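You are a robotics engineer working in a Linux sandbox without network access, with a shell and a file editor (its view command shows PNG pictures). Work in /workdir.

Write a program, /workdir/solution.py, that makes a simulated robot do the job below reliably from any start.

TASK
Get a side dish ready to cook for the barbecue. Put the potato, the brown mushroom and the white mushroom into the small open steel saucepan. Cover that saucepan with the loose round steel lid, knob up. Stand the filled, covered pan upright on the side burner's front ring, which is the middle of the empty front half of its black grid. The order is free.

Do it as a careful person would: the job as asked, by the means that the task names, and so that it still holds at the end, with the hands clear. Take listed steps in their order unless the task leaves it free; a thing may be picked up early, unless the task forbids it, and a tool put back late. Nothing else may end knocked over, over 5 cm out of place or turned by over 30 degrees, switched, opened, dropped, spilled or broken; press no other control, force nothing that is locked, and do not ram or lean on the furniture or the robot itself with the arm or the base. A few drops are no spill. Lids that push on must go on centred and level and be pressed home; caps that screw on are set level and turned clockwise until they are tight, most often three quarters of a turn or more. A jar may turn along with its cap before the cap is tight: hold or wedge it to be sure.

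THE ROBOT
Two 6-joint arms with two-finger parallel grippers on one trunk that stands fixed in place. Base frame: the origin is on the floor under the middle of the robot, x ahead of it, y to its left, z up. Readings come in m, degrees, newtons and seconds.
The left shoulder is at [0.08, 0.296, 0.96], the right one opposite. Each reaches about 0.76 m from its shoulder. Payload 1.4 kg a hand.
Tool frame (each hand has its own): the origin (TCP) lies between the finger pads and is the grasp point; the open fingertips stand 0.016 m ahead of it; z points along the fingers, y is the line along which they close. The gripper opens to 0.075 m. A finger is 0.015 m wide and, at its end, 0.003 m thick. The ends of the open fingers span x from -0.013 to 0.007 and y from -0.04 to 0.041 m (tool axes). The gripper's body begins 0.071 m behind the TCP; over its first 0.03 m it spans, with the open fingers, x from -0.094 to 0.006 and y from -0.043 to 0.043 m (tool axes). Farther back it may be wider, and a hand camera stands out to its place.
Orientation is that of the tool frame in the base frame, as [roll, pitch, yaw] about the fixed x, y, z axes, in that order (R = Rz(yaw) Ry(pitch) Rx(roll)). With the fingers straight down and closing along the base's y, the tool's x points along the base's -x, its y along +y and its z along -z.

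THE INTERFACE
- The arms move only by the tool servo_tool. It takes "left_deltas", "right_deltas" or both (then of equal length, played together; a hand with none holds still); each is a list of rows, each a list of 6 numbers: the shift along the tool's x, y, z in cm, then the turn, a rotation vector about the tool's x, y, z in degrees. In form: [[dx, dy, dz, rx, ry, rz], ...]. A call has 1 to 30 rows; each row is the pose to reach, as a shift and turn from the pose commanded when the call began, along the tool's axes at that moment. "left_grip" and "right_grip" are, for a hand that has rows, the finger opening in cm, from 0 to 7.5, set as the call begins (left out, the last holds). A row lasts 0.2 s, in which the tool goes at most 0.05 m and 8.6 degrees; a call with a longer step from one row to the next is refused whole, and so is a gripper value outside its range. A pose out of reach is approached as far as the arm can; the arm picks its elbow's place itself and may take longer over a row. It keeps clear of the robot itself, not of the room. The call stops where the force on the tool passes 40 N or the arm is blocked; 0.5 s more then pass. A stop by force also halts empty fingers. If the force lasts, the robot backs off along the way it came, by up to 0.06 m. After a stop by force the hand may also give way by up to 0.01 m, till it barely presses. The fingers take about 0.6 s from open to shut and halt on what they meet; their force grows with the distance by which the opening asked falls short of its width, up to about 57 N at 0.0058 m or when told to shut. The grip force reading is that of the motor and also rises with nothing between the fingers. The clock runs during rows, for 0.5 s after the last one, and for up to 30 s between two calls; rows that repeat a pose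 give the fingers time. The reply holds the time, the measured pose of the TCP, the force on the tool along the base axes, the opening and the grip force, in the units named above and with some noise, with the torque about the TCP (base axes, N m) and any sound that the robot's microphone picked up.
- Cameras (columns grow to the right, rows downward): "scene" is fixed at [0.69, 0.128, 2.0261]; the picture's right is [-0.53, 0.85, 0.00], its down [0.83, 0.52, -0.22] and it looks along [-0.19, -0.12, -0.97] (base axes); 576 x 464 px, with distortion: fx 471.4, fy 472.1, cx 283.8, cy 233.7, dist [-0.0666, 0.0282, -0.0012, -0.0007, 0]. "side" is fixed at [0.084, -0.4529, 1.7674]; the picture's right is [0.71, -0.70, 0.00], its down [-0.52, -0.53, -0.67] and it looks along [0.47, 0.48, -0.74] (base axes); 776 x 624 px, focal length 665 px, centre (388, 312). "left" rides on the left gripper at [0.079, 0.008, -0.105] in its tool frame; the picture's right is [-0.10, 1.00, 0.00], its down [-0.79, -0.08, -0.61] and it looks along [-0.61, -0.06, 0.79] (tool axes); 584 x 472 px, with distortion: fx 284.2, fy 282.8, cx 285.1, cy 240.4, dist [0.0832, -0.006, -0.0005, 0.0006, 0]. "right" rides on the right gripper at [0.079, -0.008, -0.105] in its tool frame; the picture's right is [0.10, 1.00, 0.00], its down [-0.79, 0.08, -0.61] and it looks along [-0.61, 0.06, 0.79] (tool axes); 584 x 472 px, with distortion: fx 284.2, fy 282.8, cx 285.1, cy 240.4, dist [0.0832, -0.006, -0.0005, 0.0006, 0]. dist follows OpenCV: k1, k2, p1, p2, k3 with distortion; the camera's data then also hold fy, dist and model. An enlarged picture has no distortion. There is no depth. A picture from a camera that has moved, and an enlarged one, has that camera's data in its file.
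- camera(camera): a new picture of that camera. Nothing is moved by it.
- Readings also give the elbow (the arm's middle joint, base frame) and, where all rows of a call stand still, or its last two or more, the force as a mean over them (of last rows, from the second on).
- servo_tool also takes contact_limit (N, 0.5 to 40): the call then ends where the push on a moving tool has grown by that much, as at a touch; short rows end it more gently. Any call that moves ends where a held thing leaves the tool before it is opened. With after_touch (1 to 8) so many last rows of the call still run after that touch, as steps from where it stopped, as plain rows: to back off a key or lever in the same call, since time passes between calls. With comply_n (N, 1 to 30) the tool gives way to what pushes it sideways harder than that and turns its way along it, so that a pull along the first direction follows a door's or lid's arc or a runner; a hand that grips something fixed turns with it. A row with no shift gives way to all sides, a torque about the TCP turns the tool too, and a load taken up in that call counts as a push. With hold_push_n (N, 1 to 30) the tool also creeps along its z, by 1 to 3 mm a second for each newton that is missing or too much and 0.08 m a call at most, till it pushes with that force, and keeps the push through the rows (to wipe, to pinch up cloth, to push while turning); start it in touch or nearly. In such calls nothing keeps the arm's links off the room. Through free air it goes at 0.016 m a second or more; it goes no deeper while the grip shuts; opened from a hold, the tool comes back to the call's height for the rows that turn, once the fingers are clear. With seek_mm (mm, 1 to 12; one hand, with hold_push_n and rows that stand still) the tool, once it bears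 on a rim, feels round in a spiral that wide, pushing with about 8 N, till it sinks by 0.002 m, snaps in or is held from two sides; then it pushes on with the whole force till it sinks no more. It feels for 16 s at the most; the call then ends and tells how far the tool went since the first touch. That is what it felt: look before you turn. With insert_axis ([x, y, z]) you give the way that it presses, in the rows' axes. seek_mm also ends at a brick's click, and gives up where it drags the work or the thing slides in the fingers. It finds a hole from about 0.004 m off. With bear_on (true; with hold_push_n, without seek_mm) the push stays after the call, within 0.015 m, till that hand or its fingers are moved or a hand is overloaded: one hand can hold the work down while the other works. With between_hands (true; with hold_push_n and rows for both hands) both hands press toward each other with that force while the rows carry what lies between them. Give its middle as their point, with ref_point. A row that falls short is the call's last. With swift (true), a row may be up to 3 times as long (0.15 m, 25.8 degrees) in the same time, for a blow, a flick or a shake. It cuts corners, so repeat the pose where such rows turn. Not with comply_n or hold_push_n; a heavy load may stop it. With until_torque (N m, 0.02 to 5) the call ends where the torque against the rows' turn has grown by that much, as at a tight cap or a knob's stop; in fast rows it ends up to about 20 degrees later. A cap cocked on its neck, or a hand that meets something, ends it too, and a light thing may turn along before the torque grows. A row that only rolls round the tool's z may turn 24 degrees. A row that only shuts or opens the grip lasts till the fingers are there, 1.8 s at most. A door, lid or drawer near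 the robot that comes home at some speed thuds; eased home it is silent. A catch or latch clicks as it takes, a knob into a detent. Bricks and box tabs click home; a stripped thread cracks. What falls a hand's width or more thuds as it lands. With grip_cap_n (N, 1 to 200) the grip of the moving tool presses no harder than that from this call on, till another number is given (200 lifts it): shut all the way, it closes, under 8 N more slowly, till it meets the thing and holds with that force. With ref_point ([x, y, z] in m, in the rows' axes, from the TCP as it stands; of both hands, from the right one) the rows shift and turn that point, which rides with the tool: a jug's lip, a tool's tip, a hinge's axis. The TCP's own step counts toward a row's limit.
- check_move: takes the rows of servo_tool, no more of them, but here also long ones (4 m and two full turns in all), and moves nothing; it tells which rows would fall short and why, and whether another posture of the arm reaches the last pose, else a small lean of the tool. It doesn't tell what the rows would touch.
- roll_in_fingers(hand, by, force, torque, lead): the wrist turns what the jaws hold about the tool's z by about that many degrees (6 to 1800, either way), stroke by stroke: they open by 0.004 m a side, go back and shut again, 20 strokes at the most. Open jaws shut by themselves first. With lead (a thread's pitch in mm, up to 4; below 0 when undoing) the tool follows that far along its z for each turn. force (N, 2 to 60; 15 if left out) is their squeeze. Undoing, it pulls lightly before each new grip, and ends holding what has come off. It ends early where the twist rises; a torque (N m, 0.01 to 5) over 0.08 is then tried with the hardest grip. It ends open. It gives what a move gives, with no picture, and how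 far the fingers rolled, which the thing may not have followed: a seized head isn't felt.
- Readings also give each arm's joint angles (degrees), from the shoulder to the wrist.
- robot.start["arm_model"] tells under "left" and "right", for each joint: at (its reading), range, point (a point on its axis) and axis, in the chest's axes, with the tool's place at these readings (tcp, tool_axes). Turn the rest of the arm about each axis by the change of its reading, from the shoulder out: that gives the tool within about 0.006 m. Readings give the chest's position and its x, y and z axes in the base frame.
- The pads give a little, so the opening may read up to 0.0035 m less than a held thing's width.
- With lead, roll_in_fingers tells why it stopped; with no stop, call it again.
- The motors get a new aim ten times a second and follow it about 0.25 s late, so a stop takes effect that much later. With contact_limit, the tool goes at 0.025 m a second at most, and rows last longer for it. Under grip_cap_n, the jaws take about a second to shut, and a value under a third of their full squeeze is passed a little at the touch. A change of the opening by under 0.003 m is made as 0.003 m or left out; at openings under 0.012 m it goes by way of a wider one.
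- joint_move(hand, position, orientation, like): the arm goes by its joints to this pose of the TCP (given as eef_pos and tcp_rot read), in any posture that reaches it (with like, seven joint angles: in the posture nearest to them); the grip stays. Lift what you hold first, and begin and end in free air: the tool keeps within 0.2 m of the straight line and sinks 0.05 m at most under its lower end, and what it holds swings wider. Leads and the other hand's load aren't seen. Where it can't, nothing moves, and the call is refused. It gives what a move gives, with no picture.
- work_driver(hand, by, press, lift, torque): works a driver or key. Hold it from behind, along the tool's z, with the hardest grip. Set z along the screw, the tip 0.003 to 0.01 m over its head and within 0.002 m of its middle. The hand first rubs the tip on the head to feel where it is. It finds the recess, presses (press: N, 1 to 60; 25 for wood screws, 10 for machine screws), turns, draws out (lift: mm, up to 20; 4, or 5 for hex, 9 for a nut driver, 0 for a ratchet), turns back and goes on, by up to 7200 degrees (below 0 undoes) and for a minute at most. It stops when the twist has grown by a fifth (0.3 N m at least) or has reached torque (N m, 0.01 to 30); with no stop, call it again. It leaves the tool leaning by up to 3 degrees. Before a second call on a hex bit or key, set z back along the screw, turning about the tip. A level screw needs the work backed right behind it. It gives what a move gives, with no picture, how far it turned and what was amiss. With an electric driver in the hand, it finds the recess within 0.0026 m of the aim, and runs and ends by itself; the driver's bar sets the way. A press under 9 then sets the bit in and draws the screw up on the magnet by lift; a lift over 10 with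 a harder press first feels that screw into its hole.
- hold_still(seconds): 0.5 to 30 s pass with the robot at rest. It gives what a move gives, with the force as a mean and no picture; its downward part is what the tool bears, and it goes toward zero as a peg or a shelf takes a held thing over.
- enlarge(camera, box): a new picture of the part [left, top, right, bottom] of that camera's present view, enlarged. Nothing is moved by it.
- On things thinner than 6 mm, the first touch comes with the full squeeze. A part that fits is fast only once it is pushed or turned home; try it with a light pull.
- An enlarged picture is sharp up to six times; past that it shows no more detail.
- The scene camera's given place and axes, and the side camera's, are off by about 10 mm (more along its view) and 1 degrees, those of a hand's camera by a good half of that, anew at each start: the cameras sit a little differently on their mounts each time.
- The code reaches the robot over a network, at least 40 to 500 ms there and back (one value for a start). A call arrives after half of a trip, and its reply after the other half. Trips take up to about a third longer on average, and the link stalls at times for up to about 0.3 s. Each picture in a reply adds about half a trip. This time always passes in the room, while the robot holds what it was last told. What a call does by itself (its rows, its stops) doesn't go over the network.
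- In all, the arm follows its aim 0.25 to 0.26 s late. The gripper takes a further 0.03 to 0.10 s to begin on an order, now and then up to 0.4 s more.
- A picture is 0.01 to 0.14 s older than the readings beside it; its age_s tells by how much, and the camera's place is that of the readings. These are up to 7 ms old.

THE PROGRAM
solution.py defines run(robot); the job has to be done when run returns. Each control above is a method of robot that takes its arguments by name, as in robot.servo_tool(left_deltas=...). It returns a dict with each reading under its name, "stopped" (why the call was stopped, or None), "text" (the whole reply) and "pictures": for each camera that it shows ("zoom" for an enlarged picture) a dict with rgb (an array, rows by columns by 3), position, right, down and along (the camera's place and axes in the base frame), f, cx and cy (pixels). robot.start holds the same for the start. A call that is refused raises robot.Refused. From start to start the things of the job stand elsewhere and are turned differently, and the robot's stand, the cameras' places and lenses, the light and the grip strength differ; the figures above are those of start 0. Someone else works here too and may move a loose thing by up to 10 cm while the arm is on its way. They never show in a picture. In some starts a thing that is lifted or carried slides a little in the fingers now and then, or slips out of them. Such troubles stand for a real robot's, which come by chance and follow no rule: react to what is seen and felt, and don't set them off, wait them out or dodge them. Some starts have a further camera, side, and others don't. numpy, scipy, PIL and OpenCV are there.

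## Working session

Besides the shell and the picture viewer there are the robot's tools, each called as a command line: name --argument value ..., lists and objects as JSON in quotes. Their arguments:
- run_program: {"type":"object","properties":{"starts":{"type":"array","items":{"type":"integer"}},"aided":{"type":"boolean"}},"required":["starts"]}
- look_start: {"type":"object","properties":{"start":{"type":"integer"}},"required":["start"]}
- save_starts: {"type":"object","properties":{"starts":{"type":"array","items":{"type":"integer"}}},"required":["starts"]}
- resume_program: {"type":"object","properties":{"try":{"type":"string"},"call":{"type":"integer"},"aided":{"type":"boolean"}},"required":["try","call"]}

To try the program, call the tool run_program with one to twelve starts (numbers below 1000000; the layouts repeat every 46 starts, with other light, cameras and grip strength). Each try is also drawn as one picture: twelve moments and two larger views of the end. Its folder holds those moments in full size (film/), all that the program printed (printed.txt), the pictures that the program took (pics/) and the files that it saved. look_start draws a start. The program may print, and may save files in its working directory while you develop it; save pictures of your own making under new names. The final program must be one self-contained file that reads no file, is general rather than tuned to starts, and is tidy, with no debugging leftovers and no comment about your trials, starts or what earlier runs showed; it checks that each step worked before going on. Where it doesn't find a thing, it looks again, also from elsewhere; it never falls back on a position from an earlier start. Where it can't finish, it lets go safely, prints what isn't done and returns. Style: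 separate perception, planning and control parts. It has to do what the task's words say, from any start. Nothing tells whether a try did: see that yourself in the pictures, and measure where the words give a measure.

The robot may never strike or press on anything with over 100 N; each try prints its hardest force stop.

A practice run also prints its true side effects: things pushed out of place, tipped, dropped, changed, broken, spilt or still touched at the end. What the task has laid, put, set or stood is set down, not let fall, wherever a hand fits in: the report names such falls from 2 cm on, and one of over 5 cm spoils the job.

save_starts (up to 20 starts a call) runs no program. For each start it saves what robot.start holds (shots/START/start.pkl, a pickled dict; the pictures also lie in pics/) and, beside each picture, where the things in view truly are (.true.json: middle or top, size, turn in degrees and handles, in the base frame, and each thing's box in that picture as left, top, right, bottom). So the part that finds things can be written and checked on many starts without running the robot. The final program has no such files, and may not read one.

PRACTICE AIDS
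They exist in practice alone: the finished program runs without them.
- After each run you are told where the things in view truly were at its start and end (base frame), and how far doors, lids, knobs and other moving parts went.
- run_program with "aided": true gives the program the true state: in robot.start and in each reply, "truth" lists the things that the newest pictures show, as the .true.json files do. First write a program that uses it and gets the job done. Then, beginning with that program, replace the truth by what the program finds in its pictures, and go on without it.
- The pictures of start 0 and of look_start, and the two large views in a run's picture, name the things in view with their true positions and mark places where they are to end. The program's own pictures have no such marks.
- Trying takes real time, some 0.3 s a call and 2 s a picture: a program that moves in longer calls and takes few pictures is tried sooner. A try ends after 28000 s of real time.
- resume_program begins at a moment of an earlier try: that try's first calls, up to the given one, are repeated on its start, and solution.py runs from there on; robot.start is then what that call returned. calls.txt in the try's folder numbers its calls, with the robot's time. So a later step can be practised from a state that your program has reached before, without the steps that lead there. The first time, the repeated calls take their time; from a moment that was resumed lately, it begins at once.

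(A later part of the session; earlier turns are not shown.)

```bash
cd /workdir && cat src/c_vision.py
```

```text
# ----------------------------------------------------------------------------------------------
# Perception: pictures and outline fitting
# ----------------------------------------------------------------------------------------------

class Picture:
    """A camera picture with two channels that light hardly changes: log brightness and brownness."""
    DIRECTIONS = 24

    def __init__(self, rgb, pose, focal, centre, distortion=None):
        self.rgb, self.pose, self.focal, self.centre, self.distortion = rgb, pose, focal, centre, distortion
        self.size = np.array(rgb.shape[1::-1])
        smooth = cv2.GaussianBlur(rgb.astype(np.float32), (0, 0), 0.8) + 12
        self.channels = np.dstack([np.log(smooth.mean(axis=2)), np.log(smooth[..., 0] / smooth[..., 2])])
        blurred = cv2.GaussianBlur(self.channels, (0, 0), 1.5)
        self.slopes = [cv2.Sobel(blurred, -1, *axis)[::2, ::2] / 2 for axis in ((1, 0), (0, 1))]
        self.usual_tint = np.median(self.channels[::4, ::4], axis=(0, 1))
        self.hidden = np.zeros(rgb.shape[:2], np.uint8)
        self.edge_maps = {}

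    @classmethod
    def from_reply(cls, data):
        pose = shift(*data["position"])
        pose[:3, :3] = Rotation.from_matrix(np.array([data[k] for k in ("right", "down", "along")]).T).as_matrix()
        return cls(np.asarray(data["rgb"]), pose, np.array([data["f"], data.get("fy") or data["f"]]),
                   np.array([data["cx"], data["cy"]]) - 0.5, data.get("dist"))

    def from_above(self, low, high, pitch):
        """The part of the counter between two corners, as this camera would see it if it looked straight down."""
        x, y = np.meshgrid(np.arange(low[0], high[0], pitch), np.arange(high[1], low[1], -pitch))
        source = self.project(np.dstack([x, y, np.full(x.shape, COUNTER)]))
        eye = self.pose[:3, 3]
        view = Picture(self.sample(self.rgb, source), shift(*eye) @ turn("x", np.pi),
                       np.full(2, (eye[2] - COUNTER) / pitch), np.array([eye[0] - low[0], high[1] - eye[1]]) / pitch)
        view.hidden[~self.shows(source)] = 1
        return view

    def pixels(self, seen):
        """Pixels of points that are given in the camera's frame."""
        flat = np.clip(seen[..., :2] / np.maximum(seen[..., 2:], 1e-3), -2, 2)
        if self.distortion is not None:
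            k1, k2, p1, p2, k3 = self.distortion
            x, y = flat[..., 0], flat[..., 1]
            r2 = x * x + y * y
            gain = 1 + r2 * (k1 + r2 * (k2 + r2 * k3))
            flat = np.stack([x * gain + 2 * p1 * x * y + p2 * (r2 + 2 * x * x),
                             y * gain + p1 * (r2 + 2 * y * y) + 2 * p2 * x * y], axis=-1)
        return flat * self.focal + self.centre

    def project(self, points):
        return self.pixels((points - self.pose[:3, 3]) @ self.pose[:3, :3])

    def sample(self, image, pixels):
        pixels = pixels.astype(np.float32)
        return cv2.remap(image, pixels[..., 0], pixels[..., 1], cv2.INTER_LINEAR, borderMode=cv2.BORDER_REPLICATE)

    def shows(self, pixels):
        inside = np.all((pixels > 3) & (pixels < self.size - 4), axis=-1)
        x, y = np.moveaxis(np.clip(pixels, 0, self.size - 1).astype(int), -1, 0)
        return inside & (self.hidden[y, x] == 0)

    def hide(self, points, margin):
        """Leaves out what lies behind a convex body, or within a margin (m) round it."""
        depth = ((points - self.pose[:3, 3]) @ self.pose[:3, 2]).mean()
        if depth > 2 * margin:
            hull = cv2.convexHull(np.round(self.project(points)).astype(np.int32))
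            cv2.fillConvexPoly(self.hidden, hull, 1)
            cv2.polylines(self.hidden, [np.vstack([hull, hull])], True, 1, int(2 * margin * self.focal[0] / depth) + 1)

    def nearest_edges(self, pixels, normals, cues, reach):
        """For each outline point the offset along its normal to the likeliest edge, and a trust in it."""
        offsets = np.arange(-reach - 1, reach + 1.01, 0.5)
        line = pixels[:, None] + normals[:, None] * offsets[:, None]
        tangents = normals[:, None, ::-1] * [1, -1]
        profiles = np.array([self.sample(self.channels, line + k * tangents) for k in (-2, -1, 0, 1, 2)])
        profile = profiles.mean(axis=0)
        strength = edge_strength(profile[:, 4:] - profile[:, :-4], cues[:, None])
        sideways = 0.5 * (profiles[4] - profiles[0])
        sideways = edge_strength((sideways[:, 3:-1] + sideways[:, 1:-3]) / 2, ANY_EDGE)
        strength *= 1 / (1 + (sideways / (0.3 * strength + 0.005)) ** 4)
        offsets, rows = offsets[2:-2], np.arange(len(pixels))
        peaks = (strength[:, 1:-1] >= strength[:, 2:]) & (strength[:, 1:-1] >= strength[:, :-2])
        merit = peaks * np.sqrt(np.minimum(strength[:, 1:-1], 0.7)) * np.exp(-0.7 * (offsets[1:-1] / reach) ** 2)
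        best = np.argmax(merit, axis=1) + 1
        before, peak, after = (strength[rows, best + k] for k in (-1, 0, 1))
        fraction = np.clip((after - before) / (2 * (2 * peak - before - after) + 1e-6), -0.5, 0.5)
        trust = np.clip((peak - 0.025) / 0.08, 0, 1) * (merit.max(axis=1) > 0)
        return offsets[best] + 0.5 * fraction, trust

    def edge_map(self, cue, direction):
        """At every second pixel, how clearly an edge of that kind faces that way, from 0 to 1."""
        if (cue, direction) not in self.edge_maps:
            angle = 2 * np.pi * direction / self.DIRECTIONS
            (gx, gy), nx, ny = self.slopes, float(np.cos(angle)), float(np.sin(angle))
            across, along = edge_strength(gx * nx + gy * ny, cue), norm(gx * ny - gy * nx)
            clear = np.maximum(across - along, 0) / (across + along + 0.06)
            self.edge_maps[cue, direction] = clear * (self.hidden[::2, ::2] == 0)
        return self.edge_maps[cue, direction]

    def likely_offsets(self, pixels, normals, cues, low, high, count):
        """The few shifts of a whole outline, between two limits, that put most of it onto edges, and their merit."""
        first, size = np.floor(np.asarray(low) / 2).astype(int), (np.subtract(high, low) / 2).astype(int) + 1
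        directions = np.round(np.arctan2(normals[:, 1], normals[:, 0]) / (2 * np.pi) * self.DIRECTIONS)
        score = np.zeros(size[::-1], np.float32)
        for (x, y), cue, direction in zip(np.round(pixels / 2).astype(int) + first, cues, directions):
            edges = self.edge_map(int(cue), int(direction) % self.DIRECTIONS)
            part = edges[max(y, 0):max(y + size[1], 0), max(x, 0):max(x + size[0], 0)]
            score[max(-y, 0):max(-y, 0) + part.shape[0], max(-x, 0):max(-x, 0) + part.shape[1]] += part
        rows, columns = np.nonzero((score >= cv2.dilate(score, np.ones((5, 5)))) & (score > 0.3 * score.max()))
        best = np.argsort(-score[rows, columns])[:count]
        return 2 * (np.column_stack([columns, rows])[best] + first), score[rows, columns][best] / len(pixels)

    def outline(self, thing, rows=None):
        """Pixels, normals and kinds of edge of a thing's outline, or of other rows in its frame."""
        rows = thing.local_outline(thing.to_local(self.pose[:3, 3])) if rows is None else rows
        pixels = self.project(carry(thing.pose, rows[:, :3]))
        return pixels, self.project(carry(thing.pose, rows[:, :3] + MM * rows[:, 3:6])) - pixels, rows[:, 6]

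    def tint(self, points):
        """How much brighter and browner than most of the picture it is at some points."""
        inside = self.sample(self.channels, self.project(points)[None])[0]
        return np.median(inside, axis=0) - self.usual_tint


def edge_strength(step, cues):
    """How well a step in both channels, from inside to outside, suits each kind of edge."""
    brighter, browner = step[..., 0], step[..., 1]
    either = np.hypot(brighter, 1.5 * browner)
    kinds = [either, -1.5 * browner, brighter, -brighter, np.where(brighter < 0, either, 0.2 * either)]
    return np.maximum(np.choose(np.asarray(cues, int), kinds), 0)


class OutlineFit:
    """Gauss-Newton fit of parameters with a Gaussian prior, so that outlines fall on a picture's edges.

    placing(parameters) gives each thing's pose in the camera's frame; screens only hide parts of them.
    """

    def __init__(self, picture, things, placing, covariance, screens=()):
        self.picture, self.things, self.placing = picture, things, placing
        self.mean, self.covariance, self.precision = np.zeros(len(covariance)), covariance, np.linalg.inv(covariance)
        self.screens = [screen.at(inverse(picture.pose) @ screen.pose) for screen in screens]

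    def outlines(self, parameters):
        """Each thing's outline in its own frame, without the parts that other things cover."""
        placed = [thing.at(pose) for thing, pose in zip(self.things, self.placing(parameters))]
        outlines = []
        for thing in placed:
            rows = thing.local_outline(thing.to_local(np.zeros(3)))
            points = carry(thing.pose, rows[:, :3])
            sight = points[:, None] - unit(points)[:, None] * np.arange(0.004, 0.2, 0.004)[:, None]
            free = points[:, 2] > 0.04
            for other in placed + self.screens:
                if other is not thing and not isinstance(other, Burner):
                    free &= clearance(sight, [other]) > 1.5 * MM
            outlines.append(rows[free])
        return outlines

    def pixels(self, parameters, outlines):
        poses = self.placing(parameters)
        return self.picture.pixels(np.vstack([carry(pose, rows[:, :3]) for pose, rows in zip(poses, outlines)]))

    def linearise(self, parameters):
        """Pixels, their normals, edge kinds, owners and the pixels' derivative by the parameters.

        A normal is one pixel long, or as long as the shapes' own error where that appears larger.
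        """
        outlines, poses = self.outlines(parameters), self.placing(parameters)
        pixels = self.pixels(parameters, outlines)
        normals = unit(np.vstack([rows[:, 3:6] @ pose[:2, :3].T for pose, rows in zip(poses, outlines)]))
        angles = [thing.roughness / carry(pose, rows[:, :3])[:, 2] for thing, pose, rows in zip(self.things, poses, outlines)]
        normals *= np.clip(self.picture.focal[0] * np.concatenate(angles), 1, 3)[:, None]
        owners = np.repeat(np.arange(len(outlines)), [len(rows) for rows in outlines])
        slopes = np.stack([(self.pixels(parameters + step, outlines) - pixels) / 1e-5
                           for step in 1e-5 * np.eye(len(parameters))], axis=-1)
        return pixels, normals, np.vstack(outlines)[:, 6], owners, slopes

    def refine(self, parameters, reaches):
        """Returns a score, the fitted parameters, their covariance and each thing's share on edges."""
        for reach in reaches:
            pixels, normals, cues, owners, slopes = self.linearise(parameters)
            if len(pixels) == 0:
                return Fit(0.0, self.mean, self.covariance, np.zeros(len(self.things)), np.zeros(len(self.things)))
            offsets, trust = self.picture.nearest_edges(pixels, normals, cues, reach)
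            shown = self.picture.shows(pixels)
            rows, step = np.einsum("nk,nkp->np", normals / norm(normals)[:, None] ** 2, slopes), np.zeros(len(parameters))
            tolerance = 0.4 + reach / 6
            for softness in (3, 2, 1, 1):
                weights = shown * trust / (1 + ((offsets - rows @ step) / (softness * tolerance)) ** 2)
                weights /= (2.5 * tolerance) ** 2
                precision = self.precision + rows.T * weights @ rows
                pull = rows.T @ (weights * offsets) + self.precision @ (self.mean - parameters)
                step = np.linalg.solve(precision, pull)
            parameters = parameters + step
        agreed = shown * trust * np.exp(-0.5 * ((offsets - rows @ step) / 1.2) ** 2)
        seen = np.bincount(owners, shown, len(self.things))
        surprise = (parameters - self.mean) @ self.precision @ (parameters - self.mean)
        return Fit(agreed.sum() - surprise, parameters, np.linalg.inv(precision), seen,
                   np.bincount(owners, agreed, len(self.things)) / np.maximum(seen, 8))

    def search(self, tries=4, start=None):
        """The best fit from a start (the prior's mean) and from the likeliest shifts of its outlines."""
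        starts = [self.mean if start is None else start]
        pixels, normals, cues, _, slopes = self.linearise(starts[0])
        shown = self.picture.shows(pixels)
        if shown.sum() >= 8:
            drift = slopes[shown].mean(axis=0)
            spread = drift @ self.covariance @ drift.T
            reach = int(np.clip(3.5 * np.sqrt(spread.diagonal().max()), 6, 120))
            gain = self.covariance @ drift.T @ np.linalg.inv(spread + 0.01 * np.eye(2))
            offsets, _ = self.picture.likely_offsets(pixels[shown], normals[shown], cues[shown],
                                                     [-reach] * 2, [reach] * 2, tries)
            starts += [starts[0] + gain @ offset for offset in offsets]
        rough = max((self.refine(start, (10, 8, 6, 4)) for start in starts), key=lambda fit: fit.score)
        return self.refine(rough.parameters, (4, 3, 3))


class Fit:
    def __init__(self, score, parameters, covariance, seen, support):
        self.score, self.parameters, self.covariance = score, parameters, covariance
        self.seen, self.support = seen, support


class Fingers(Thing):
    """The two fingers, as a thing whose outline the hand's own camera can fit."""
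    roughness = 0.0

    def __init__(self, opening):
        super().__init__("fingers")
        self.opening = opening

    def local_outline(self, eye):
        return Gripper.finger_outline(self.opening, eye)


def likely_places(view, thing, allowed, count):
    """The places on the counter at which a thing's outline best suits a view from above.

    The lower the camera, the smaller are the tiles over which one outline holds.
    """
    height = view.pose[2, 3] - COUNTER
    pitch, nearer = np.array([1, -1]) * height / view.focal, 1 - (thing.rest_height + thing.outline_height) / height
    tiles = 1 if height > 0.6 else 10
    reach, found = view.size / (2 * tiles * nearer), []
    for tile, yaw in itertools.product(np.ndindex(tiles, tiles), thing.headings):
        middle = view.pose[:2, 3] + (view.size * (np.array(tile) + 0.5) / tiles - view.centre) * pitch
        pixels, normals, cues = view.outline(thing.resting(*middle, yaw))
        if tiles == 1 or view.shows(pixels).mean() > 0.5:
            offsets, merits = view.likely_offsets(pixels, normals, cues, -reach, reach, 40)
            found += [(merit, middle + offset * pitch * nearer, yaw) for offset, merit in zip(offsets, merits)]
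    places = []
    for _, spot, yaw in sorted(found, key=lambda entry: -entry[0]):
        place = thing.resting(*spot, yaw)
        if all(norm(place.position - other.position) > 0.02 for other in places) and allowed(place):
            places.append(place)
            if len(places) == count:
                break
    return places


def on_floor(picture, thing, floor):
    """The thing, moved along the picture's line of sight till it rests on a floor."""
    sight = thing.position + thing.outline_height * UP - picture.pose[:3, 3]
    point = thing.position + sight * (floor + thing.rest_height - thing.position[2]) / sight[2]
    return thing.resting(*point[:2], heading(thing.pose), floor)


def along_handle(view, pan):
    """How clear the best bright strip is that leaves a pan, and the pan turned so that it is its handle."""
    line, yaws = line_points(Pan.HANDLE, 6 * MM)[3:-1], np.arange(0, 360, 1.5) * DEG
    strip = (line[:, None] + np.arange(-24, 25, 2)[:, None] * [0, MM, 0]).reshape(-1, 3)
    poses = shift(*pan.position) @ turn("z", yaws)
    light = view.sample(view.channels[..., 0], view.project(carry(poses, strip))).reshape(len(yaws), len(line), -1)
    light = (light[:, :-2] + light[:, 1:-1] + light[:, 2:]) / 3
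    ridges = (light[..., 5:-7] + light[..., 6:-6] + light[..., 7:-5]) / 3 - np.maximum(light[..., :-12], light[..., 12:])
    merits = np.clip(ridges, -0.1, 0.25).mean(axis=1)
    merits = merits[:, 3:-3].max(axis=1) + 0.2 * merits[:, 6]
    return merits.max(), pan.at(poses[np.argmax(merits)])


def fit_place(picture, thing, screens=()):
    """The share of a thing's outline that lies on edges at best, and the thing at that place."""
    eye = inverse(picture.pose)
    fitter = OutlineFit(picture, [thing], lambda change: [eye @ nudged(thing.pose, change)],
                        np.diag(spread(15, 12, 0.5, 8) ** 2), screens)
    fit = fitter.refine(np.zeros(6), (4, 3, 3))
    fitted = thing.at(nudged(thing.pose, fit.parameters))
    return fit.support[0], on_floor(picture, fitted, thing.position[2] - thing.rest_height)


def at_front_end(view, burner):
    """The grid, slid by whole bars so that its long bars begin at its front."""
    pitch, eye = burner.CROSS_BARS[1] - burner.CROSS_BARS[0], burner.to_local(view.pose[:3, 3])
    merits = []
    for start in burner.CROSS_BARS[0] + pitch * np.arange(-5, 5):
        rows = burner.long_bar_edges(start + burner.BAR, start + pitch - burner.BAR, eye, 4)
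        merits.append(view.likely_offsets(*view.outline(burner, rows), [0, 0], [0, 0], 1)[1].sum())
    step = np.argmax(np.convolve(merits, [1, 1, -1, -1], "valid")) - 3
    return burner.at(burner.pose @ shift(step * pitch, 0, 0))
```

```bash
cd /workdir && cat src/d_world.py src/f_control.py
```

```text
# ----------------------------------------------------------------------------------------------
# Perception: where the things and the hands are
# ----------------------------------------------------------------------------------------------

class Belief:
    """The joint covariance of six error terms for each camera, arm and thing."""

    def __init__(self, names):
        self.slots = {name: 6 * k + np.arange(6) for k, name in enumerate(names)}
        self.covariance = np.eye(6 * len(names))

    def rows(self, names):
        return np.concatenate([self.slots[name] for name in names])

    def of(self, names):
        return self.covariance[np.ix_(self.rows(names), self.rows(names))]

    def loosen(self, name, deviations):
        self.covariance[self.slots[name], self.slots[name]] += np.square(deviations)

    def reset(self, name, deviations):
        self.covariance[self.slots[name]] = self.covariance[:, self.slots[name]] = 0
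        self.loosen(name, deviations)

    def absorb(self, names, fit):
        """Takes in a fit of some errors and returns what follows from it for all of them."""
        prior = self.of(names)
        gain = np.linalg.solve(prior, self.covariance[self.rows(names)]).T
        self.covariance -= gain @ (prior - fit.covariance) @ gain.T
        changes = gain @ fit.parameters
        return {name: changes[slot] for name, slot in self.slots.items()}


class World:
    """The best estimate of the things' poses, of the arms' joint errors and of the cameras' mounts.

    Riders are the things in the pan and the lid that closes it; their poses are kept in the pan's frame.
    """
    JOINT_ERROR = np.array([0.8, 1.0, 1.2, 1.5, 1.5, 1.2]) * DEG
    JOINT_PLAY = np.array([0.35, 0.3, 0.35, 0.5, 0.5, 0.5]) * DEG
    WORK_AREA = (0.3, -0.8), (1.1, 0.7)
    LEAST_SEEN, LEAST_SUPPORT, FOUND_SUPPORT = 20, 0.35, 0.55

    def __init__(self, robot, arms):
        self.robot, self.arms, self.things = robot, arms, make_things()
        self.belief = Belief(["scene", *HANDS, *self.things])
        self.belief.reset("scene", spread(10, 16, 0.8, 0.8))
        self.scene = Picture.from_reply(robot.start["pictures"]["scene"])
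        self.mounts, self.last_joints, self.riders = {}, {}, {}
        for hand in HANDS:
            self.belief.reset(hand, self.JOINT_ERROR)

    def __getitem__(self, name):
        if name in self.riders:
            return self.things[name].at(self["saucepan"].pose @ self.riders[name])
        for arm in self.arms.values():
            if arm.load == name:
                return self.things[name].at(arm.pose @ arm.grip)
        return self.things[name]

    def knows(self, name):
        """Whether a thing has a known place of its own."""
        return self.things[name].pose is not None

    def unknown(self):
        return [name for name in self.things if not self.knows(name) and name not in self.riders]

    def is_standing(self, name):
        return self.knows(name) and all(arm.load != name for arm in self.arms.values())

    def contents(self):
        return [self[name] for name in self.riders if name != "lid"]

    def standing(self, *without):
        """The things whose places are known and that no hand holds."""
        names = [name for name in self.things if self.is_standing(name) and name not in without]
        return [self[name] for name in names] + (self.contents() if "saucepan" in names else [])

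    def floor_under(self, thing):
        """The level at which a thing would come to rest if it were let go."""
        if thing.name != "saucepan" and self.knows("saucepan") and self["saucepan"].holds(thing):
            return self["saucepan"].position[2] + (Pan.HEIGHT if thing.name == "lid" else Pan.FLOOR)
        return self["side burner"].floor_under(thing.position)

    def put(self, thing, deviations):
        self.forget(thing.name)
        self.things[thing.name] = thing
        self.belief.reset(thing.name, deviations)

    def forget(self, name):
        self.things[name] = self.things[name].at(None)
        self.riders.pop(name, None)
        if name == "lid":
            self.things["saucepan"].lid = None

    def stow(self, thing):
        """From now on the thing goes wherever the pan goes."""
        self.forget(thing.name)
        self.riders[thing.name] = inverse(self["saucepan"].pose) @ thing.pose
        if thing.name == "lid":
            self.things["saucepan"].lid = thing.at(self.riders["lid"])

    def stow_vegetables(self):
        for name, thing in list(self.things.items()):
            if isinstance(thing, Vegetable) and self.is_standing(name) and self["saucepan"].holds(thing):
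                self.stow(thing)

    def calibrate_mount(self, hand, data):
        """Finds the camera's true place on the hand from the outline of the fingers; the best result is kept."""
        arm, picture = self.arms[hand], Picture.from_reply(data)
        nominal = inverse(arm.reading) @ picture.pose
        fitter = OutlineFit(picture, [Fingers(arm.opening)], lambda change: [inverse(nudged(nominal, change))],
                            np.diag(spread(5, 5, 0.5, 0.5) ** 2))
        along = np.r_[nominal[:3, 2], 0, 0, 0]
        fit = max((fitter.search(start=depth * MM * along) for depth in (-10, 0, 10)), key=lambda fit: fit.score)
        if fit.support[0] > self.mounts.get(hand, (None, -1))[1]:
            self.mounts[hand] = nudged(nominal, fit.parameters), fit.support[0]

    def eye(self, camera):
        return self.scene.pose if camera == "scene" else self.arms[camera].pose @ self.mounts[camera][0]

    def take(self, camera, around=None, half_width=0.17):
        """A new picture, enlarged round a point if one is given, with its camera's best known pose."""
        if around is None:
            picture = Picture.from_reply(self.robot.camera(camera=camera)["pictures"][camera])
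        else:
            half = half_width * self.scene.focal[0] / norm(around - self.scene.pose[:3, 3])
            middle = np.clip(self.scene.project(around), half, self.scene.size - half)
            box = [int(edge) for edge in (*(middle - half), *(middle + half))]
            picture = Picture.from_reply(self.robot.enlarge(camera=camera, box=box)["pictures"]["zoom"])
        picture.pose = self.eye(camera)
        for hand, arm in self.arms.items():
            for part in Gripper.convex_parts(arm.opening):
                picture.hide(carry(arm.pose, part), 2 * MM if hand == camera else 6 * MM)
            if hand != camera:
                centres, radii = Gripper.body_balls()
                balls = [*zip(carry(arm.pose, centres), radii), *zip(*arm_balls(hand, arm.joints + arm.offsets))]
                for centre, radius in balls:
                    picture.hide(centre[None], radius + 6 * MM)
        return picture

    def fit(self, picture, camera, names, screens):
        """The errors of a camera, of the arms and of things that best explain a picture; and their names."""
        holders = {arm.load: hand for hand, arm in self.arms.items() if arm.load in names}
        hands = [hand for hand in HANDS if hand == camera or hand in holders.values()]
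        slots = ["scene"] * (camera == "scene") + hands + names

        def placing(errors):
            errors = dict(zip(slots, errors.reshape(-1, 6)))
            tools = {hand: forward(hand, self.arms[hand].joints + self.arms[hand].offsets + errors[hand])
                     for hand in hands}
            eye = inverse(nudged(picture.pose, errors[camera]) if camera == "scene"
                          else tools[camera] @ self.mounts[camera][0])
            return [eye @ (tools[holders[name]] @ nudged(self.arms[holders[name]].grip, errors[name])
                           if name in holders else nudged(self.things[name].pose, errors[name])) for name in names]

        things, screens = [self.things[name] for name in names], [self[name] for name in screens]
        return OutlineFit(picture, things, placing, self.belief.of(slots), screens).search(), slots

    def match(self, picture, camera, names, least_support, screens=()):
        """Tells of each thing in good view whether it is near its place; if all are, the fit is taken in."""
        fit, slots = self.fit(picture, camera, names, screens)
        verdicts = {name: bool(support >= least_support)
                    for name, seen, support in zip(names, fit.seen, fit.support) if seen >= self.LEAST_SEEN}
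        if all(verdicts.values()):
            self.apply(self.belief.absorb(slots, fit))
            picture.pose = self.eye(camera)
        return verdicts

    def correct(self, picture, camera, names, sought):
        """Corrects the estimates by a picture and gives the verdicts; sought things get a second, wider search."""
        for hand, arm in self.arms.items():
            travel = np.abs(arm.joints - self.last_joints.get(hand, 0)).max()
            self.last_joints[hand] = arm.joints
            self.belief.loosen(hand, self.JOINT_PLAY * np.clip(travel / (15 * DEG), 0.4 * (hand == camera), 1.3))
            if arm.load:
                self.belief.loosen(arm.load, self[arm.load].creep)
        names = [name for name in names if self.knows(name) and picture.shows(picture.outline(self[name])[0]).any()]
        for name in names:
            self.belief.loosen(name, spread(0.5, 0, 0, 0.2))
        verdicts, doubtful = {}, []
        while names and not all((verdicts := self.match(picture, camera, names, self.LEAST_SUPPORT)).values()):
            doubtful += [name for name in verdicts if not verdicts[name]]
            names = [name for name in names if name not in doubtful]
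        for name in doubtful:
            verdicts[name] = False
            if name in sought:
                self.belief.loosen(name, spread(10, 3, 3, 10))
                verdicts.update(self.match(picture, camera, [name], self.FOUND_SUPPORT, names))
        return verdicts

    def apply(self, changes):
        self.scene.pose = nudged(self.scene.pose, changes["scene"])
        for name, thing in self.things.items():
            if self.knows(name):
                self.things[name] = thing.at(nudged(thing.pose, changes[name]))
        for hand, arm in self.arms.items():
            arm.offsets = arm.offsets + changes[hand]
            if arm.load:
                arm.grip = nudged(arm.grip, changes[arm.load])

    def look_at(self, name, camera):
        """Looks at a thing and its neighbours. Tells whether it is still there, or None if it is out of sight."""
        spot = self[name].spot
        names = [other for other in self.things if self.knows(other)
                 and (camera == "scene" if other == "side burner" else norm(self[other].position - spot) < 0.2)]
        return self.correct(self.take(camera, spot if camera == "scene" else None), camera, names, [name]).get(name)

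    def find(self, picture):
        """Searches a picture for things whose places are not known, and enters those that it finds."""
        view = picture.from_above(*self.WORK_AREA, 1.5 * MM)
        loose = spread(50, 0.5, 0.2, 5)
        if not self.knows("side burner"):
            for place in likely_places(view, self.things["side burner"], lambda place: True, 1):
                support, burner = fit_place(picture, at_front_end(view, fit_place(picture, place)[1]))
                if support > self.FOUND_SUPPORT:
                    self.put(burner, loose)
        if not self.knows("side burner"):
            return
        burner, others = self["side burner"], self.standing("side burner")

        def allowed(place):
            return (burner.is_work_area(place.position) and place.shows_in(picture)
                    and not any(place.overlaps(other) for other in others))

        def rated(place):
            """A pan needs a handle, and any outline finds some edges on the grid."""
            floor = burner.floor_under(place.position)
            handle, place = along_handle(view, place) if isinstance(place, Pan) else (0.1, place)
            support, place = fit_place(picture, on_floor(picture, place, floor), others)
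            return support + handle - 0.1 - 0.15 * (floor > COUNTER), place

        options = []
        for name in self.unknown():
            fits = map(rated, likely_places(view, self.things[name], allowed, 3))
            options.append([(0, None)] + [(merit, place) for merit, place in fits if merit > self.FOUND_SUPPORT])
        for choice in sorted(itertools.product(*options), key=lambda choice: -sum(merit for merit, _ in choice)):
            places = [place for _, place in choice if place]
            if not any(one.overlaps(other) for one, other in itertools.combinations(places, 2)):
                for place in places:
                    self.put(place, loose)
                return

    def search(self, camera):
        """Checks the known things in a new picture and searches it for the others."""
        picture, names = self.take(camera), list(self.things)
        if camera == "scene":
            for name, there in self.correct(picture, camera, names, names).items():
                if not there and name != "side burner" and self.is_standing(name):
                    self.forget(name)
        if self.unknown():
            self.find(picture)
            if not self.knows("saucepan") and "lid" in self.riders:
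                self.forget("lid")
                self.find(picture)
            self.correct(picture, camera, names if camera == "scene" else names[1:], names)

    def inspect_pan(self):
        """Looks closely from above, to see how the lid sits on the pan or else what lies in it."""
        if "lid" in self.riders:
            self.put(self["lid"], spread(3, 1, 1, 3))
        covered = self.is_standing("lid") and self["saucepan"].holds(self["lid"])
        expected = [] if covered else self.contents()
        for thing in expected:
            self.put(thing, thing.unrest)
        picture, names = self.take("scene", self["saucepan"].position), list(self.things)
        verdicts = self.correct(picture, "scene", names, names)
        unseen = [thing for thing in expected if verdicts.get(thing.name) is False]
        if covered and any(thing.brown and thing.shows_in(picture) for thing in self.contents()):
            self.forget("lid")
        elif covered and self["saucepan"].is_closed_by(self["lid"]):
            self.stow(self["lid"])
        for thing in unseen:
            self.forget(thing.name)
        if self.unknown():
            self.find(self.take("scene"))
        for thing in unseen:
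            if not self.knows(thing.name):
                self.stow(thing)
        self.stow_vegetables()


# ----------------------------------------------------------------------------------------------
# Control: an arm that follows poses, allowing for its joint errors, friction and sag
# ----------------------------------------------------------------------------------------------

class Arm:
    """Joints are as read; with offsets added they are the true ones, and bias is what the command adds."""
    USUAL_OFFSETS = np.array([0, 1.0, -0.5, 1.0, 0, 0]) * DEG
    MOST_ROWS = 30

    def __init__(self, robot, hand):
        self.robot, self.hand = robot, hand
        self.offsets, self.bias = self.USUAL_OFFSETS, np.zeros(6)
        self.load = self.grip = None
        self.weight, self.weight_point = 0.0, np.zeros(3)
        self.note(robot.start)
        self.command = self.joints

    def note(self, reply):
        self.reading = shift(*reply[f"{self.hand}_eef_pos"])
        self.reading[:3, :3] = Rotation.from_euler("xyz", reply[f"{self.hand}_tcp_rot"], degrees=True).as_matrix()
        self.joints = solve_joints(self.hand, self.reading)[0]
        self.opening, self.posture = reply[f"{self.hand}_gripper_width"], reply[f"{self.hand}_joint angles"]

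    @property
    def pose(self):
        return forward(self.hand, self.joints + self.offsets)

    def commands_for(self, poses):
        joints = solve_joints(self.hand, poses)[0] - self.offsets
        commands = joints - sag(self.hand, joints, self.weight_point, self.weight) + self.bias
        return np.clip(commands, JOINT_LOW + 1.5 * DEG, JOINT_HIGH - 1.5 * DEG)

    def send(self, commands, opening=None, **options):
        """One call that runs through joint commands."""
        relative = inverse(forward(self.hand, self.command)) @ forward(self.hand, commands)
        turns = Rotation.from_matrix(relative[:, :3, :3]).as_rotvec(degrees=True)
        options[f"{self.hand}_deltas"] = np.column_stack([100 * relative[:, :3, 3], turns]).tolist()
        if opening is not None:
            options[f"{self.hand}_grip"] = float(np.clip(100 * opening, 0, 7.5))
        reply = self.robot.servo_tool(**options)
        self.note(reply)
        if reply["stopped"] or "out of reach" in reply["text"]:
            self.bias = np.zeros(6)
            self.command = self.commands_for(self.pose)
            self.anchor()
            raise Trouble(f"the {self.hand} arm was stopped")
        self.command = commands[-1]

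    def follow(self, poses, speed=0.11, at_once=False):
        """Moves smoothly through true poses at up to that speed, or at once: in a single call."""
        way = np.vstack([np.linspace(self.command, self.commands_for(poses[0]), 8), self.commands_for(poses[1:])])
        frames = forward(self.hand, way)
        steps = np.array([change_between(*pair) for pair in zip(frames, frames[1:])])
        rows = np.r_[0, np.cumsum(np.maximum(norm(steps[:, :3]), 0.25 * norm(steps[:, 3:])) / (0.2 * speed) + 1e-6)]
        calls = 1 if at_once else int(np.ceil(rows[-1] / 22))
        count = min(int(np.ceil(1.25 * rows[-1] / calls)) + 2, self.MOST_ROWS)
        paces = np.minimum(np.minimum(np.arange(count), np.arange(count)[::-1]) + 0.7, 0.2 * count + 1)
        for call in range(calls):
            stops = (call + np.cumsum(paces) / paces.sum()) / calls * rows[-1]
            self.send(resampled(way, np.interp(stops, rows, np.arange(len(way)))))

    def move(self, pose, speed=0.06):
        self.follow(between(self.pose, pose, np.linspace(0, 1, 12)), speed)

    def settle(self, pose, tolerance=2 * MM, tries=3):
        """Adds to the command until the hand rests at the pose."""
        for _ in range(tries):
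            error = change_between(self.pose, pose)
            if max(norm(error[:3]), 0.1 * norm(error[3:])) < tolerance:
                break
            missing = solve_joints(self.hand, pose)[0] - self.joints - self.offsets
            self.bias = self.bias + self.command + 0.8 * missing - self.commands_for(pose)
            self.send(np.linspace(self.command, self.commands_for(pose), 4)[1:])

    def relax(self):
        """Takes away all push and pull, so that the hand stays where it is when it opens."""
        self.weight, self.bias = 0.0, np.zeros(6)
        self.move(self.pose, 0.03)

    def set_fingers(self, opening, force=200.0):
        self.send(np.array([self.command] * 2), opening, grip_cap_n=force)

    def anchor(self):
        """Makes the robot's commanded pose equal to the one kept here."""
        pose = forward(self.hand, self.command)
        angles = Rotation.from_matrix(pose[:3, :3]).as_euler("xyz", degrees=True)
        try:
            self.note(self.robot.joint_move(hand=self.hand, position=pose[:3, 3].tolist(),
                                            orientation=angles.tolist(), like=list(self.posture)))
        except self.robot.Refused:
            self.command = self.joints
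```

```bash
cd /workdir && cat src/e_planning.py
```

```text
# ----------------------------------------------------------------------------------------------
# Planning: grasps, placements and ways that the arms can reach and that touch nothing
# ----------------------------------------------------------------------------------------------

def minimise(cost, low, high, size=90, rounds=45, guess=None):
    """Differential evolution in a box; cost takes a stack of parameter rows."""
    random = np.random.default_rng(0)
    pool = random.uniform(low, high, (8 * size, len(low)))
    if guess is not None:
        pool = guess + np.linspace(0, 1, len(pool))[:, None] * (pool - guess)
    costs = cost(pool)
    for _ in range(rounds):
        order = np.argsort(costs)[:size]
        pool, costs = pool[order], costs[order]
        leader, first, second = (pool[random.integers(n, size=size)] for n in (size // 5, size, size))
        trial = pool + random.uniform(0.3, 0.9, (size, 1)) * (leader - pool + first - second)
        trial = np.clip(np.where(random.random(pool.shape) < 0.9, trial, pool), low, high)
        trial_costs = cost(trial)
        pool = np.where((trial_costs < costs)[:, None], trial, pool)
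        costs = np.minimum(trial_costs, costs)
    return costs.min(), pool[np.argmin(costs)]


def strain(margin, wanted):
    """Nothing where a margin is as large as wanted, 1 where half of it is left, and steep from there."""
    missing = 2 * np.maximum(1 - margin / wanted, 0)
    return np.where(missing < 2, 0.5 * (missing ** 2 + missing ** 4), 18 * missing - 26)


def arm_strain(hand, poses, opening, obstacles, gaps):
    """The strain of reach and of clearance; gaps are those wanted for the fingers and for the rest of the arm."""
    joints, room = solve_joints(hand, poses)
    fingers = Gripper.finger_points(opening)
    body, body_radii = Gripper.body_balls()
    arm, arm_radii = arm_balls(hand, joints)
    rest = clearance(np.concatenate([carry(poses, body), arm], axis=-2), obstacles, np.r_[body_radii, arm_radii])
    return strain(room, 8 * MM) + strain(clearance(carry(poses, fingers), obstacles), gaps[0]) + strain(rest, gaps[1])


def sag_strain(hand, poses, load, grips):
    """The robot takes an arm for blocked if it rests too far below its command."""
    joints = solve_joints(hand, poses)[0]
    commands = joints - sag(hand, joints, carry(grips, load.weight_point[None])[..., 0, :], load.weight)
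    return strain(0.078 - norm(forward(hand, commands)[..., :3, 3] - poses[..., :3, 3]), 0.035)


def passage_cost(hand, inner, outer, opening, obstacles, gaps, load=None, grip=None):
    """The cost of the straight passage between a pose at a thing and one away from it, for stacks of both."""
    poses = between(inner, outer, (0, 0.25, 0.55, 1))
    cost = arm_strain(hand, poses, opening, obstacles, gaps)
    if load is not None:
        wanted = np.array([2, 4, 5, 10])[:, None] * MM
        cost += strain(clearance(carry(raised(poses, 3 * MM) @ grip, load.hull), obstacles), wanted)
    return 0.5 * cost.max(axis=0) + 0.5 * cost[0]


def pitched(hand, poses, angle):
    """The poses turned about their own origins so that the fingers point farther out from the arm's base."""
    ray = poses[..., :3, 3] - ARM_BASE[hand]
    facing = turn("z", np.arctan2(ray[..., 1], ray[..., 0]))
    result = facing @ turn("y", -angle) @ np.swapaxes(facing, -1, -2) @ poses
    result[..., :3, 3] = poses[..., :3, 3]
    return result


def drawn_back(hand, poses, back, up):
    ray = unit((poses[..., :3, 3] - ARM_BASE[hand]) * [1, 1, 0])
    return shift(-back * ray[..., 0], -back * ray[..., 1], up) @ poses


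def lifted(hand, pose, back, up):
    """The pose drawn back and raised, with the fingers turned outward as far as the arm's reach asks for."""
    options = pitched(hand, np.array([drawn_back(hand, pose, back, up)] * 13), np.arange(13) * 2 * DEG)
    return options[np.argmax(np.minimum(solve_joints(hand, options)[1], 6 * MM))]


class Pick:
    """A family of grasps: the hand's turn, the place in the fingers and the side from which it comes."""
    STAND_OFF, GAPS = 0.06, (6 * MM, 12 * MM)
    low = np.array([-130 * DEG, 0, -118 * DEG, -7 * MM, -12 * MM, 0, -50 * DEG, 0])
    high = np.array([130 * DEG, 100 * DEG, 118 * DEG, 0, 8 * MM, 1, 30 * DEG, 25 * DEG])
    steps = np.array([8 * DEG, 4 * DEG, 8 * DEG, MM, MM, 0.1, 5 * DEG, 3 * DEG])

    def __init__(self, world, hand, name):
        self.world, self.hand, self.name = world, hand, name
        self.opening = min(world[name].width + 0.022, Gripper.WIDE)

    def poses(self, rows):
        """The hand's poses at the thing and at the stand-off from which it comes."""
        thing = self.world[self.name]
        yaw, tilt, roll, across, ahead, along, side, pitch = rows.T
        centres = carry(thing.pose, thing.grip_points(along))
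        grasps = shift(*centres.T) @ tool_turn(yaw, tilt, roll) @ shift(-across, 0, -ahead)
        stand_offs = grasps @ shift(self.STAND_OFF * np.sin(side), 0, -self.STAND_OFF * np.cos(side))
        return grasps, pitched(self.hand, stand_offs, pitch)

    def cost(self, rows):
        thing, (grasps, stand_offs) = self.world[self.name], self.poses(rows)
        _, _, _, across, ahead, _, side, pitch = rows.T
        manner = ((across + 4 * MM) / (6 * MM)) ** 2 + ((ahead + 3 * MM) / (12 * MM)) ** 2 + 0.3 * side ** 2 + pitch ** 2
        view = strain(carry(grasps, Gripper.CAMERA[None])[:, 0, 2] - COUNTER - 0.01, 0.025)
        return (manner + view + thing.grip_cost(inverse(thing.pose) @ grasps)
                + passage_cost(self.hand, grasps, stand_offs, self.opening, self.world.standing(), self.GAPS))


class Place:
    """A family of placements. Subclasses give the thing's poses, their cost and the rise to the entry above them.

    The last two numbers of a row tell how far the entry is drawn back and turned outward.
    """
    base, GAPS, LOOSENING = "side burner", (6 * MM, 14 * MM), 18 * MM

    def __init__(self, world, hand, name):
        self.world, self.hand, self.name = world, hand, name
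        self.opening = min(world[name].width + self.LOOSENING, Gripper.WIDE)

    def poses(self, rows, grips=None):
        """The hand's poses at the release and at the entry."""
        goals = self.goals(rows)
        releases = goals @ inverse(self.world.arms[self.hand].grip if grips is None else grips)
        entries = drawn_back(self.hand, releases, rows[:, -2], self.rise(goals))
        return releases, pitched(self.hand, entries, rows[:, -1])

    def rise(self, goals):
        return 0.04

    def exits(self, releases, entries):
        return releases @ shift(0, 0, -0.06)

    def goal_cost(self, goals):
        return 0.0

    def rest_level(self, goals):
        """The height at which the thing comes to rest."""
        return goals[..., 2, 3]

    def cost(self, rows, grips=None):
        grips = self.world.arms[self.hand].grip if grips is None else grips
        thing, obstacles = self.world[self.name], self.world.standing(self.name)
        releases, entries = self.poses(rows, grips)
        manner = (rows[:, -2] / 0.1) ** 2 + rows[:, -1] ** 2
        leaving = arm_strain(self.hand, self.exits(releases, entries), self.opening, obstacles, self.GAPS)
        return (manner + self.goal_cost(self.goals(rows)) + sag_strain(self.hand, entries, thing, grips) + 0.3 * leaving
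                + passage_cost(self.hand, releases, entries, self.opening, obstacles, self.GAPS, thing, grips))


class IntoPan(Place):
    """As deep in the pan as the hand can go."""
    base, words, GAPS, LOOSENING = "saucepan", "in the saucepan", (4 * MM, 8 * MM), 7 * MM
    low = np.array([-0.043, -0.043, 0, -2 * np.pi, -40 * DEG, -40 * DEG, 0, 0])
    high = np.array([0.043, 0.043, 0.06, 2 * np.pi, 40 * DEG, 40 * DEG, 0.06, 30 * DEG])
    steps = np.array([6 * MM, 6 * MM, 8 * MM, 15 * DEG, 15 * DEG, 15 * DEG, 10 * MM, 4 * DEG])

    def floor(self):
        """The pose of the thing when it stands in the middle of the empty pan."""
        return shift(*self.world["saucepan"].position + (Pan.FLOOR + self.world[self.name].rest_height) * UP)

    def goals(self, rows):
        x, y, height, yaw, roll, pitch = rows[:, :6].T
        return self.floor() @ shift(x, y, height) @ turn("z", yaw) @ turn("y", pitch) @ turn("x", roll)

    def rise(self, goals):
        return self.floor()[2, 3] + Pan.HEIGHT + 0.014 - goals[:, 2, 3]

    def exits(self, releases, entries):
        return entries

    def rest_level(self, goals):
        return self.floor()[2, 3]


class PotatoIntoPan(IntoPan):
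    """To one side, so that the mushrooms find room beside it."""

    def goal_cost(self, goals):
        middle = inverse(goals) @ self.floor()
        crowding = np.maximum(0.018 - np.abs(middle[:, 1, 3]), 0) / 0.009
        return ((goals[:, 2, 3] - self.floor()[2, 3]) / 0.010) ** 2 + (lean(goals) / (30 * DEG)) ** 2 + crowding ** 2


class MushroomIntoPan(IntoPan):
    """By the wall, where it comes to lie low and, if it is the first, leaves a low place for the second."""
    BALL, ROUND = 0.023, Pan.BORE - 0.026

    def __init__(self, world, hand, name):
        super().__init__(world, hand, name)
        contents = world.contents()
        spots = world["saucepan"].position + self.ROUND * spokes(72, -np.pi, np.pi)
        heights = np.arange(Pan.FLOOR + self.BALL, 0.13, 0.002)
        columns = spots[:, None, None] + heights[:, None, None] * UP
        rests = np.max(np.where(clearance(columns, contents) < self.BALL, heights, heights[0]), axis=1)
        apart = norm(spots[:, None] - spots) > 2.15 * self.BALL
        highest = np.maximum(rests, np.where(apart, rests, np.inf).min(axis=1)) if len(contents) < 2 else rests
        self.rests = rests + world["saucepan"].position[2]
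        self.spot_costs = 3 * strain(Pan.HEIGHT - self.BALL - highest + 0.004, 0.025) + (rests - heights[0]) / 0.02

    def look_up(self, table, goals):
        offsets = goals - self.floor()
        spots = (np.arctan2(offsets[..., 1, 3], offsets[..., 0, 3]) + np.pi) / (2 * np.pi) * len(table) - 0.5
        return np.interp(spots, np.arange(len(table)), table, period=len(table))

    def rest_level(self, goals):
        return self.look_up(self.rests, goals)

    def goal_cost(self, goals):
        radius, fall = norm((goals - self.floor())[:, :2, 3]), goals[:, 2, 3] - self.rest_level(goals)
        return (self.look_up(self.spot_costs, goals) + ((radius - self.ROUND) / 0.007) ** 2 + (fall / 0.009) ** 2
                + (lean(goals) / (50 * DEG)) ** 2)


class OnSpot(Place):
    """Level on a spot, and turned as little as the arm allows."""
    low, high = np.array([-2 * np.pi, 0, 0]), np.array([2 * np.pi, 0.03, 0])
    steps = np.array([10 * DEG, 10 * MM, DEG])

    def goals(self, rows):
        return shift(*self.spot()) @ turn("z", rows[:, 0])

    def goal_cost(self, goals):
        return (wrap(heading(goals) - heading(self.world[self.name].pose)) / (120 * DEG)) ** 2


class OnPan(OnSpot):
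    base, words = "saucepan", "on the saucepan"
    high = np.array([2 * np.pi, 0.04, 8 * DEG])

    def spot(self):
        return self.world["saucepan"].position + Pan.HEIGHT * UP


class OnRing(OnSpot):
    words, LOOSENING = "on the front ring", 32 * MM

    def spot(self):
        return self.world["side burner"].ring


class OnCounter(Place):
    """On a free part of the counter where the hand can take the thing again with ease."""
    low, high = np.array([0.35, -0.7, -2 * np.pi, 0, 0]), np.array([0.9, 0.4, 2 * np.pi, 0.04, 10 * DEG])
    steps = np.array([5 * MM, 5 * MM, 10 * DEG, 10 * MM, 3 * DEG])

    def goals(self, rows):
        return shift(rows[:, 0], rows[:, 1], COUNTER + self.world[self.name].rest_height) @ turn("z", rows[:, 2])

    def goal_cost(self, goals):
        thing, spots = self.world[self.name], goals[:, :3, 3]
        rays = (spots - ARM_BASE[self.hand]) * [1, 1, 0]
        askew = np.sum(unit(rays) * goals[:, :3, 1], axis=1) * isinstance(thing, Potato)
        room = clearance(carry(goals, thing.hull), self.world.standing(self.name, "side burner"))
        return (((norm(rays) - 0.54) / 0.06) ** 2 + (askew / 0.4) ** 2 + (norm(spots - thing.position) / 0.25) ** 2
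                + strain(room, 0.04) + strain(self.world["side burner"].from_edge(spots) - thing.extent, 0.03))


class Transfer:
    """A family of grasps, each together with the placement that follows it."""

    def __init__(self, world, hand, name, place_kind):
        self.pick, self.place = pick, place = Pick(world, hand, name), place_kind(world, hand, name)
        self.world, self.hand, self.name, self.opening = world, hand, name, pick.opening
        self.low, self.high = np.r_[pick.low, place.low], np.r_[pick.high, place.high]
        self.steps = np.r_[pick.steps, place.steps]

    def split(self, rows):
        return np.split(rows, [len(Pick.low)], axis=-1)

    def poses(self, rows):
        return self.pick.poses(self.split(rows)[0])

    def cost(self, rows):
        pick_rows, place_rows = self.split(rows)
        grips = inverse(self.pick.poses(pick_rows)[0]) @ self.world[self.name].pose
        return self.pick.cost(pick_rows) + self.place.cost(place_rows, grips)


class Slide:
    """A family of ways to draw the lid nearer, with the shut fingertips pressed on its knob."""
    name, opening, TIP, WANTED_RADIUS, GAPS = "lid", 0.0, np.array([2, 0, 16]) * MM, 0.63, (6 * MM, 14 * MM)
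    low, high = np.array([-130, 50, -100, -45]) * DEG, np.array([130, 80, 100, 45]) * DEG
    steps = np.array([8, 4, 5, 5]) * DEG

    def __init__(self, world, hand):
        self.world, self.hand = world, hand

    def poses(self, rows):
        yaw, tilt, roll, _ = rows.T
        touches = shift(*self.world["lid"].position + 0.04 * UP) @ tool_turn(yaw, tilt, roll) @ shift(*-self.TIP)
        return touches, drawn_back(self.hand, touches, 0.025, 0.035)

    def pulls(self, rows):
        ray = (self.world["lid"].position - ARM_BASE[self.hand]) * [1, 1, 0]
        length = max(norm(ray) - self.WANTED_RADIUS, 0.03)
        return shift(*(turn("z", rows[:, 3])[:, :3, :3] @ unit(ray) * -length).T)

    def cost(self, rows):
        (touches, stand_offs), pulls = self.poses(rows), self.pulls(rows)
        lid, others = self.world["lid"], self.world.standing("lid")
        manner = ((np.abs(rows[:, 2]) - 90 * DEG) / (15 * DEG)) ** 2 + ((rows[:, 1] - 68 * DEG) / (10 * DEG)) ** 2
        room = clearance(carry(pulls @ lid.pose, lid.hull), self.world.standing("lid", "side burner"))
        return (manner + (rows[:, 3] / (30 * DEG)) ** 2 + strain(room, 0.02)
                + passage_cost(self.hand, touches, stand_offs, self.opening, others, self.GAPS)
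                + arm_strain(self.hand, pulls @ touches, self.opening, others, self.GAPS))


def plan(family):
    """The cost and the row of the best member of a family."""
    return minimise(family.cost, family.low, family.high, rounds=7 * len(family.low))


def replan(family, row):
    """The cost and the row of the best member of a family near a given one, by what is known now."""
    low, high = np.maximum(family.low, row - family.steps), np.minimum(family.high, row + family.steps)
    return minimise(lambda rows: family.cost(rows) + 0.1 * np.sum(((rows - row) / family.steps) ** 2, axis=1),
                    low, high, size=30, rounds=20, guess=row)


def plan_way(hand, start, end, opening, obstacles, load=None, grip=None):
    """Poses from start to end: a straight line in the joints, bowed so as to keep clear of things."""
    first, last = solve_joints(hand, np.array([start, end]))[0]

    def ways(rows, count):
        part = np.linspace(0, 1, count)[:, None, None]
        bows = np.sin(np.pi * part) * rows[:, :6] + 0.5 * np.sin(2 * np.pi * part) * rows[:, 6:]
        return first + part * (last - first) + bows

    def cost(rows):
        joints = ways(rows, 26)[1:-1]
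        poses = forward(hand, joints)
        total = arm_strain(hand, poses, opening, obstacles, (20 * MM, 24 * MM))
        total += strain(joints[..., 2] - JOINT_LOW[2], 10 * DEG)
        if load is not None:
            total += strain(clearance(carry(poses @ grip, load.hull), obstacles), 18 * MM)
            total += load.stays_level * (lean(poses @ grip) / (6 * DEG)) ** 2
        return total.max(axis=0) + total.mean(axis=0) + np.sum(rows ** 2, axis=1)

    best = np.zeros(12)
    least = cost(best[None])[0]
    if least > 0.2:
        reach = np.tile([15, 25, 30, 30, 20, 25], 2) * DEG
        least, best = minimise(cost, -reach, reach, size=40, rounds=35, guess=best)
    return least, forward(hand, ways(best[None], 40)[:, 0])
```

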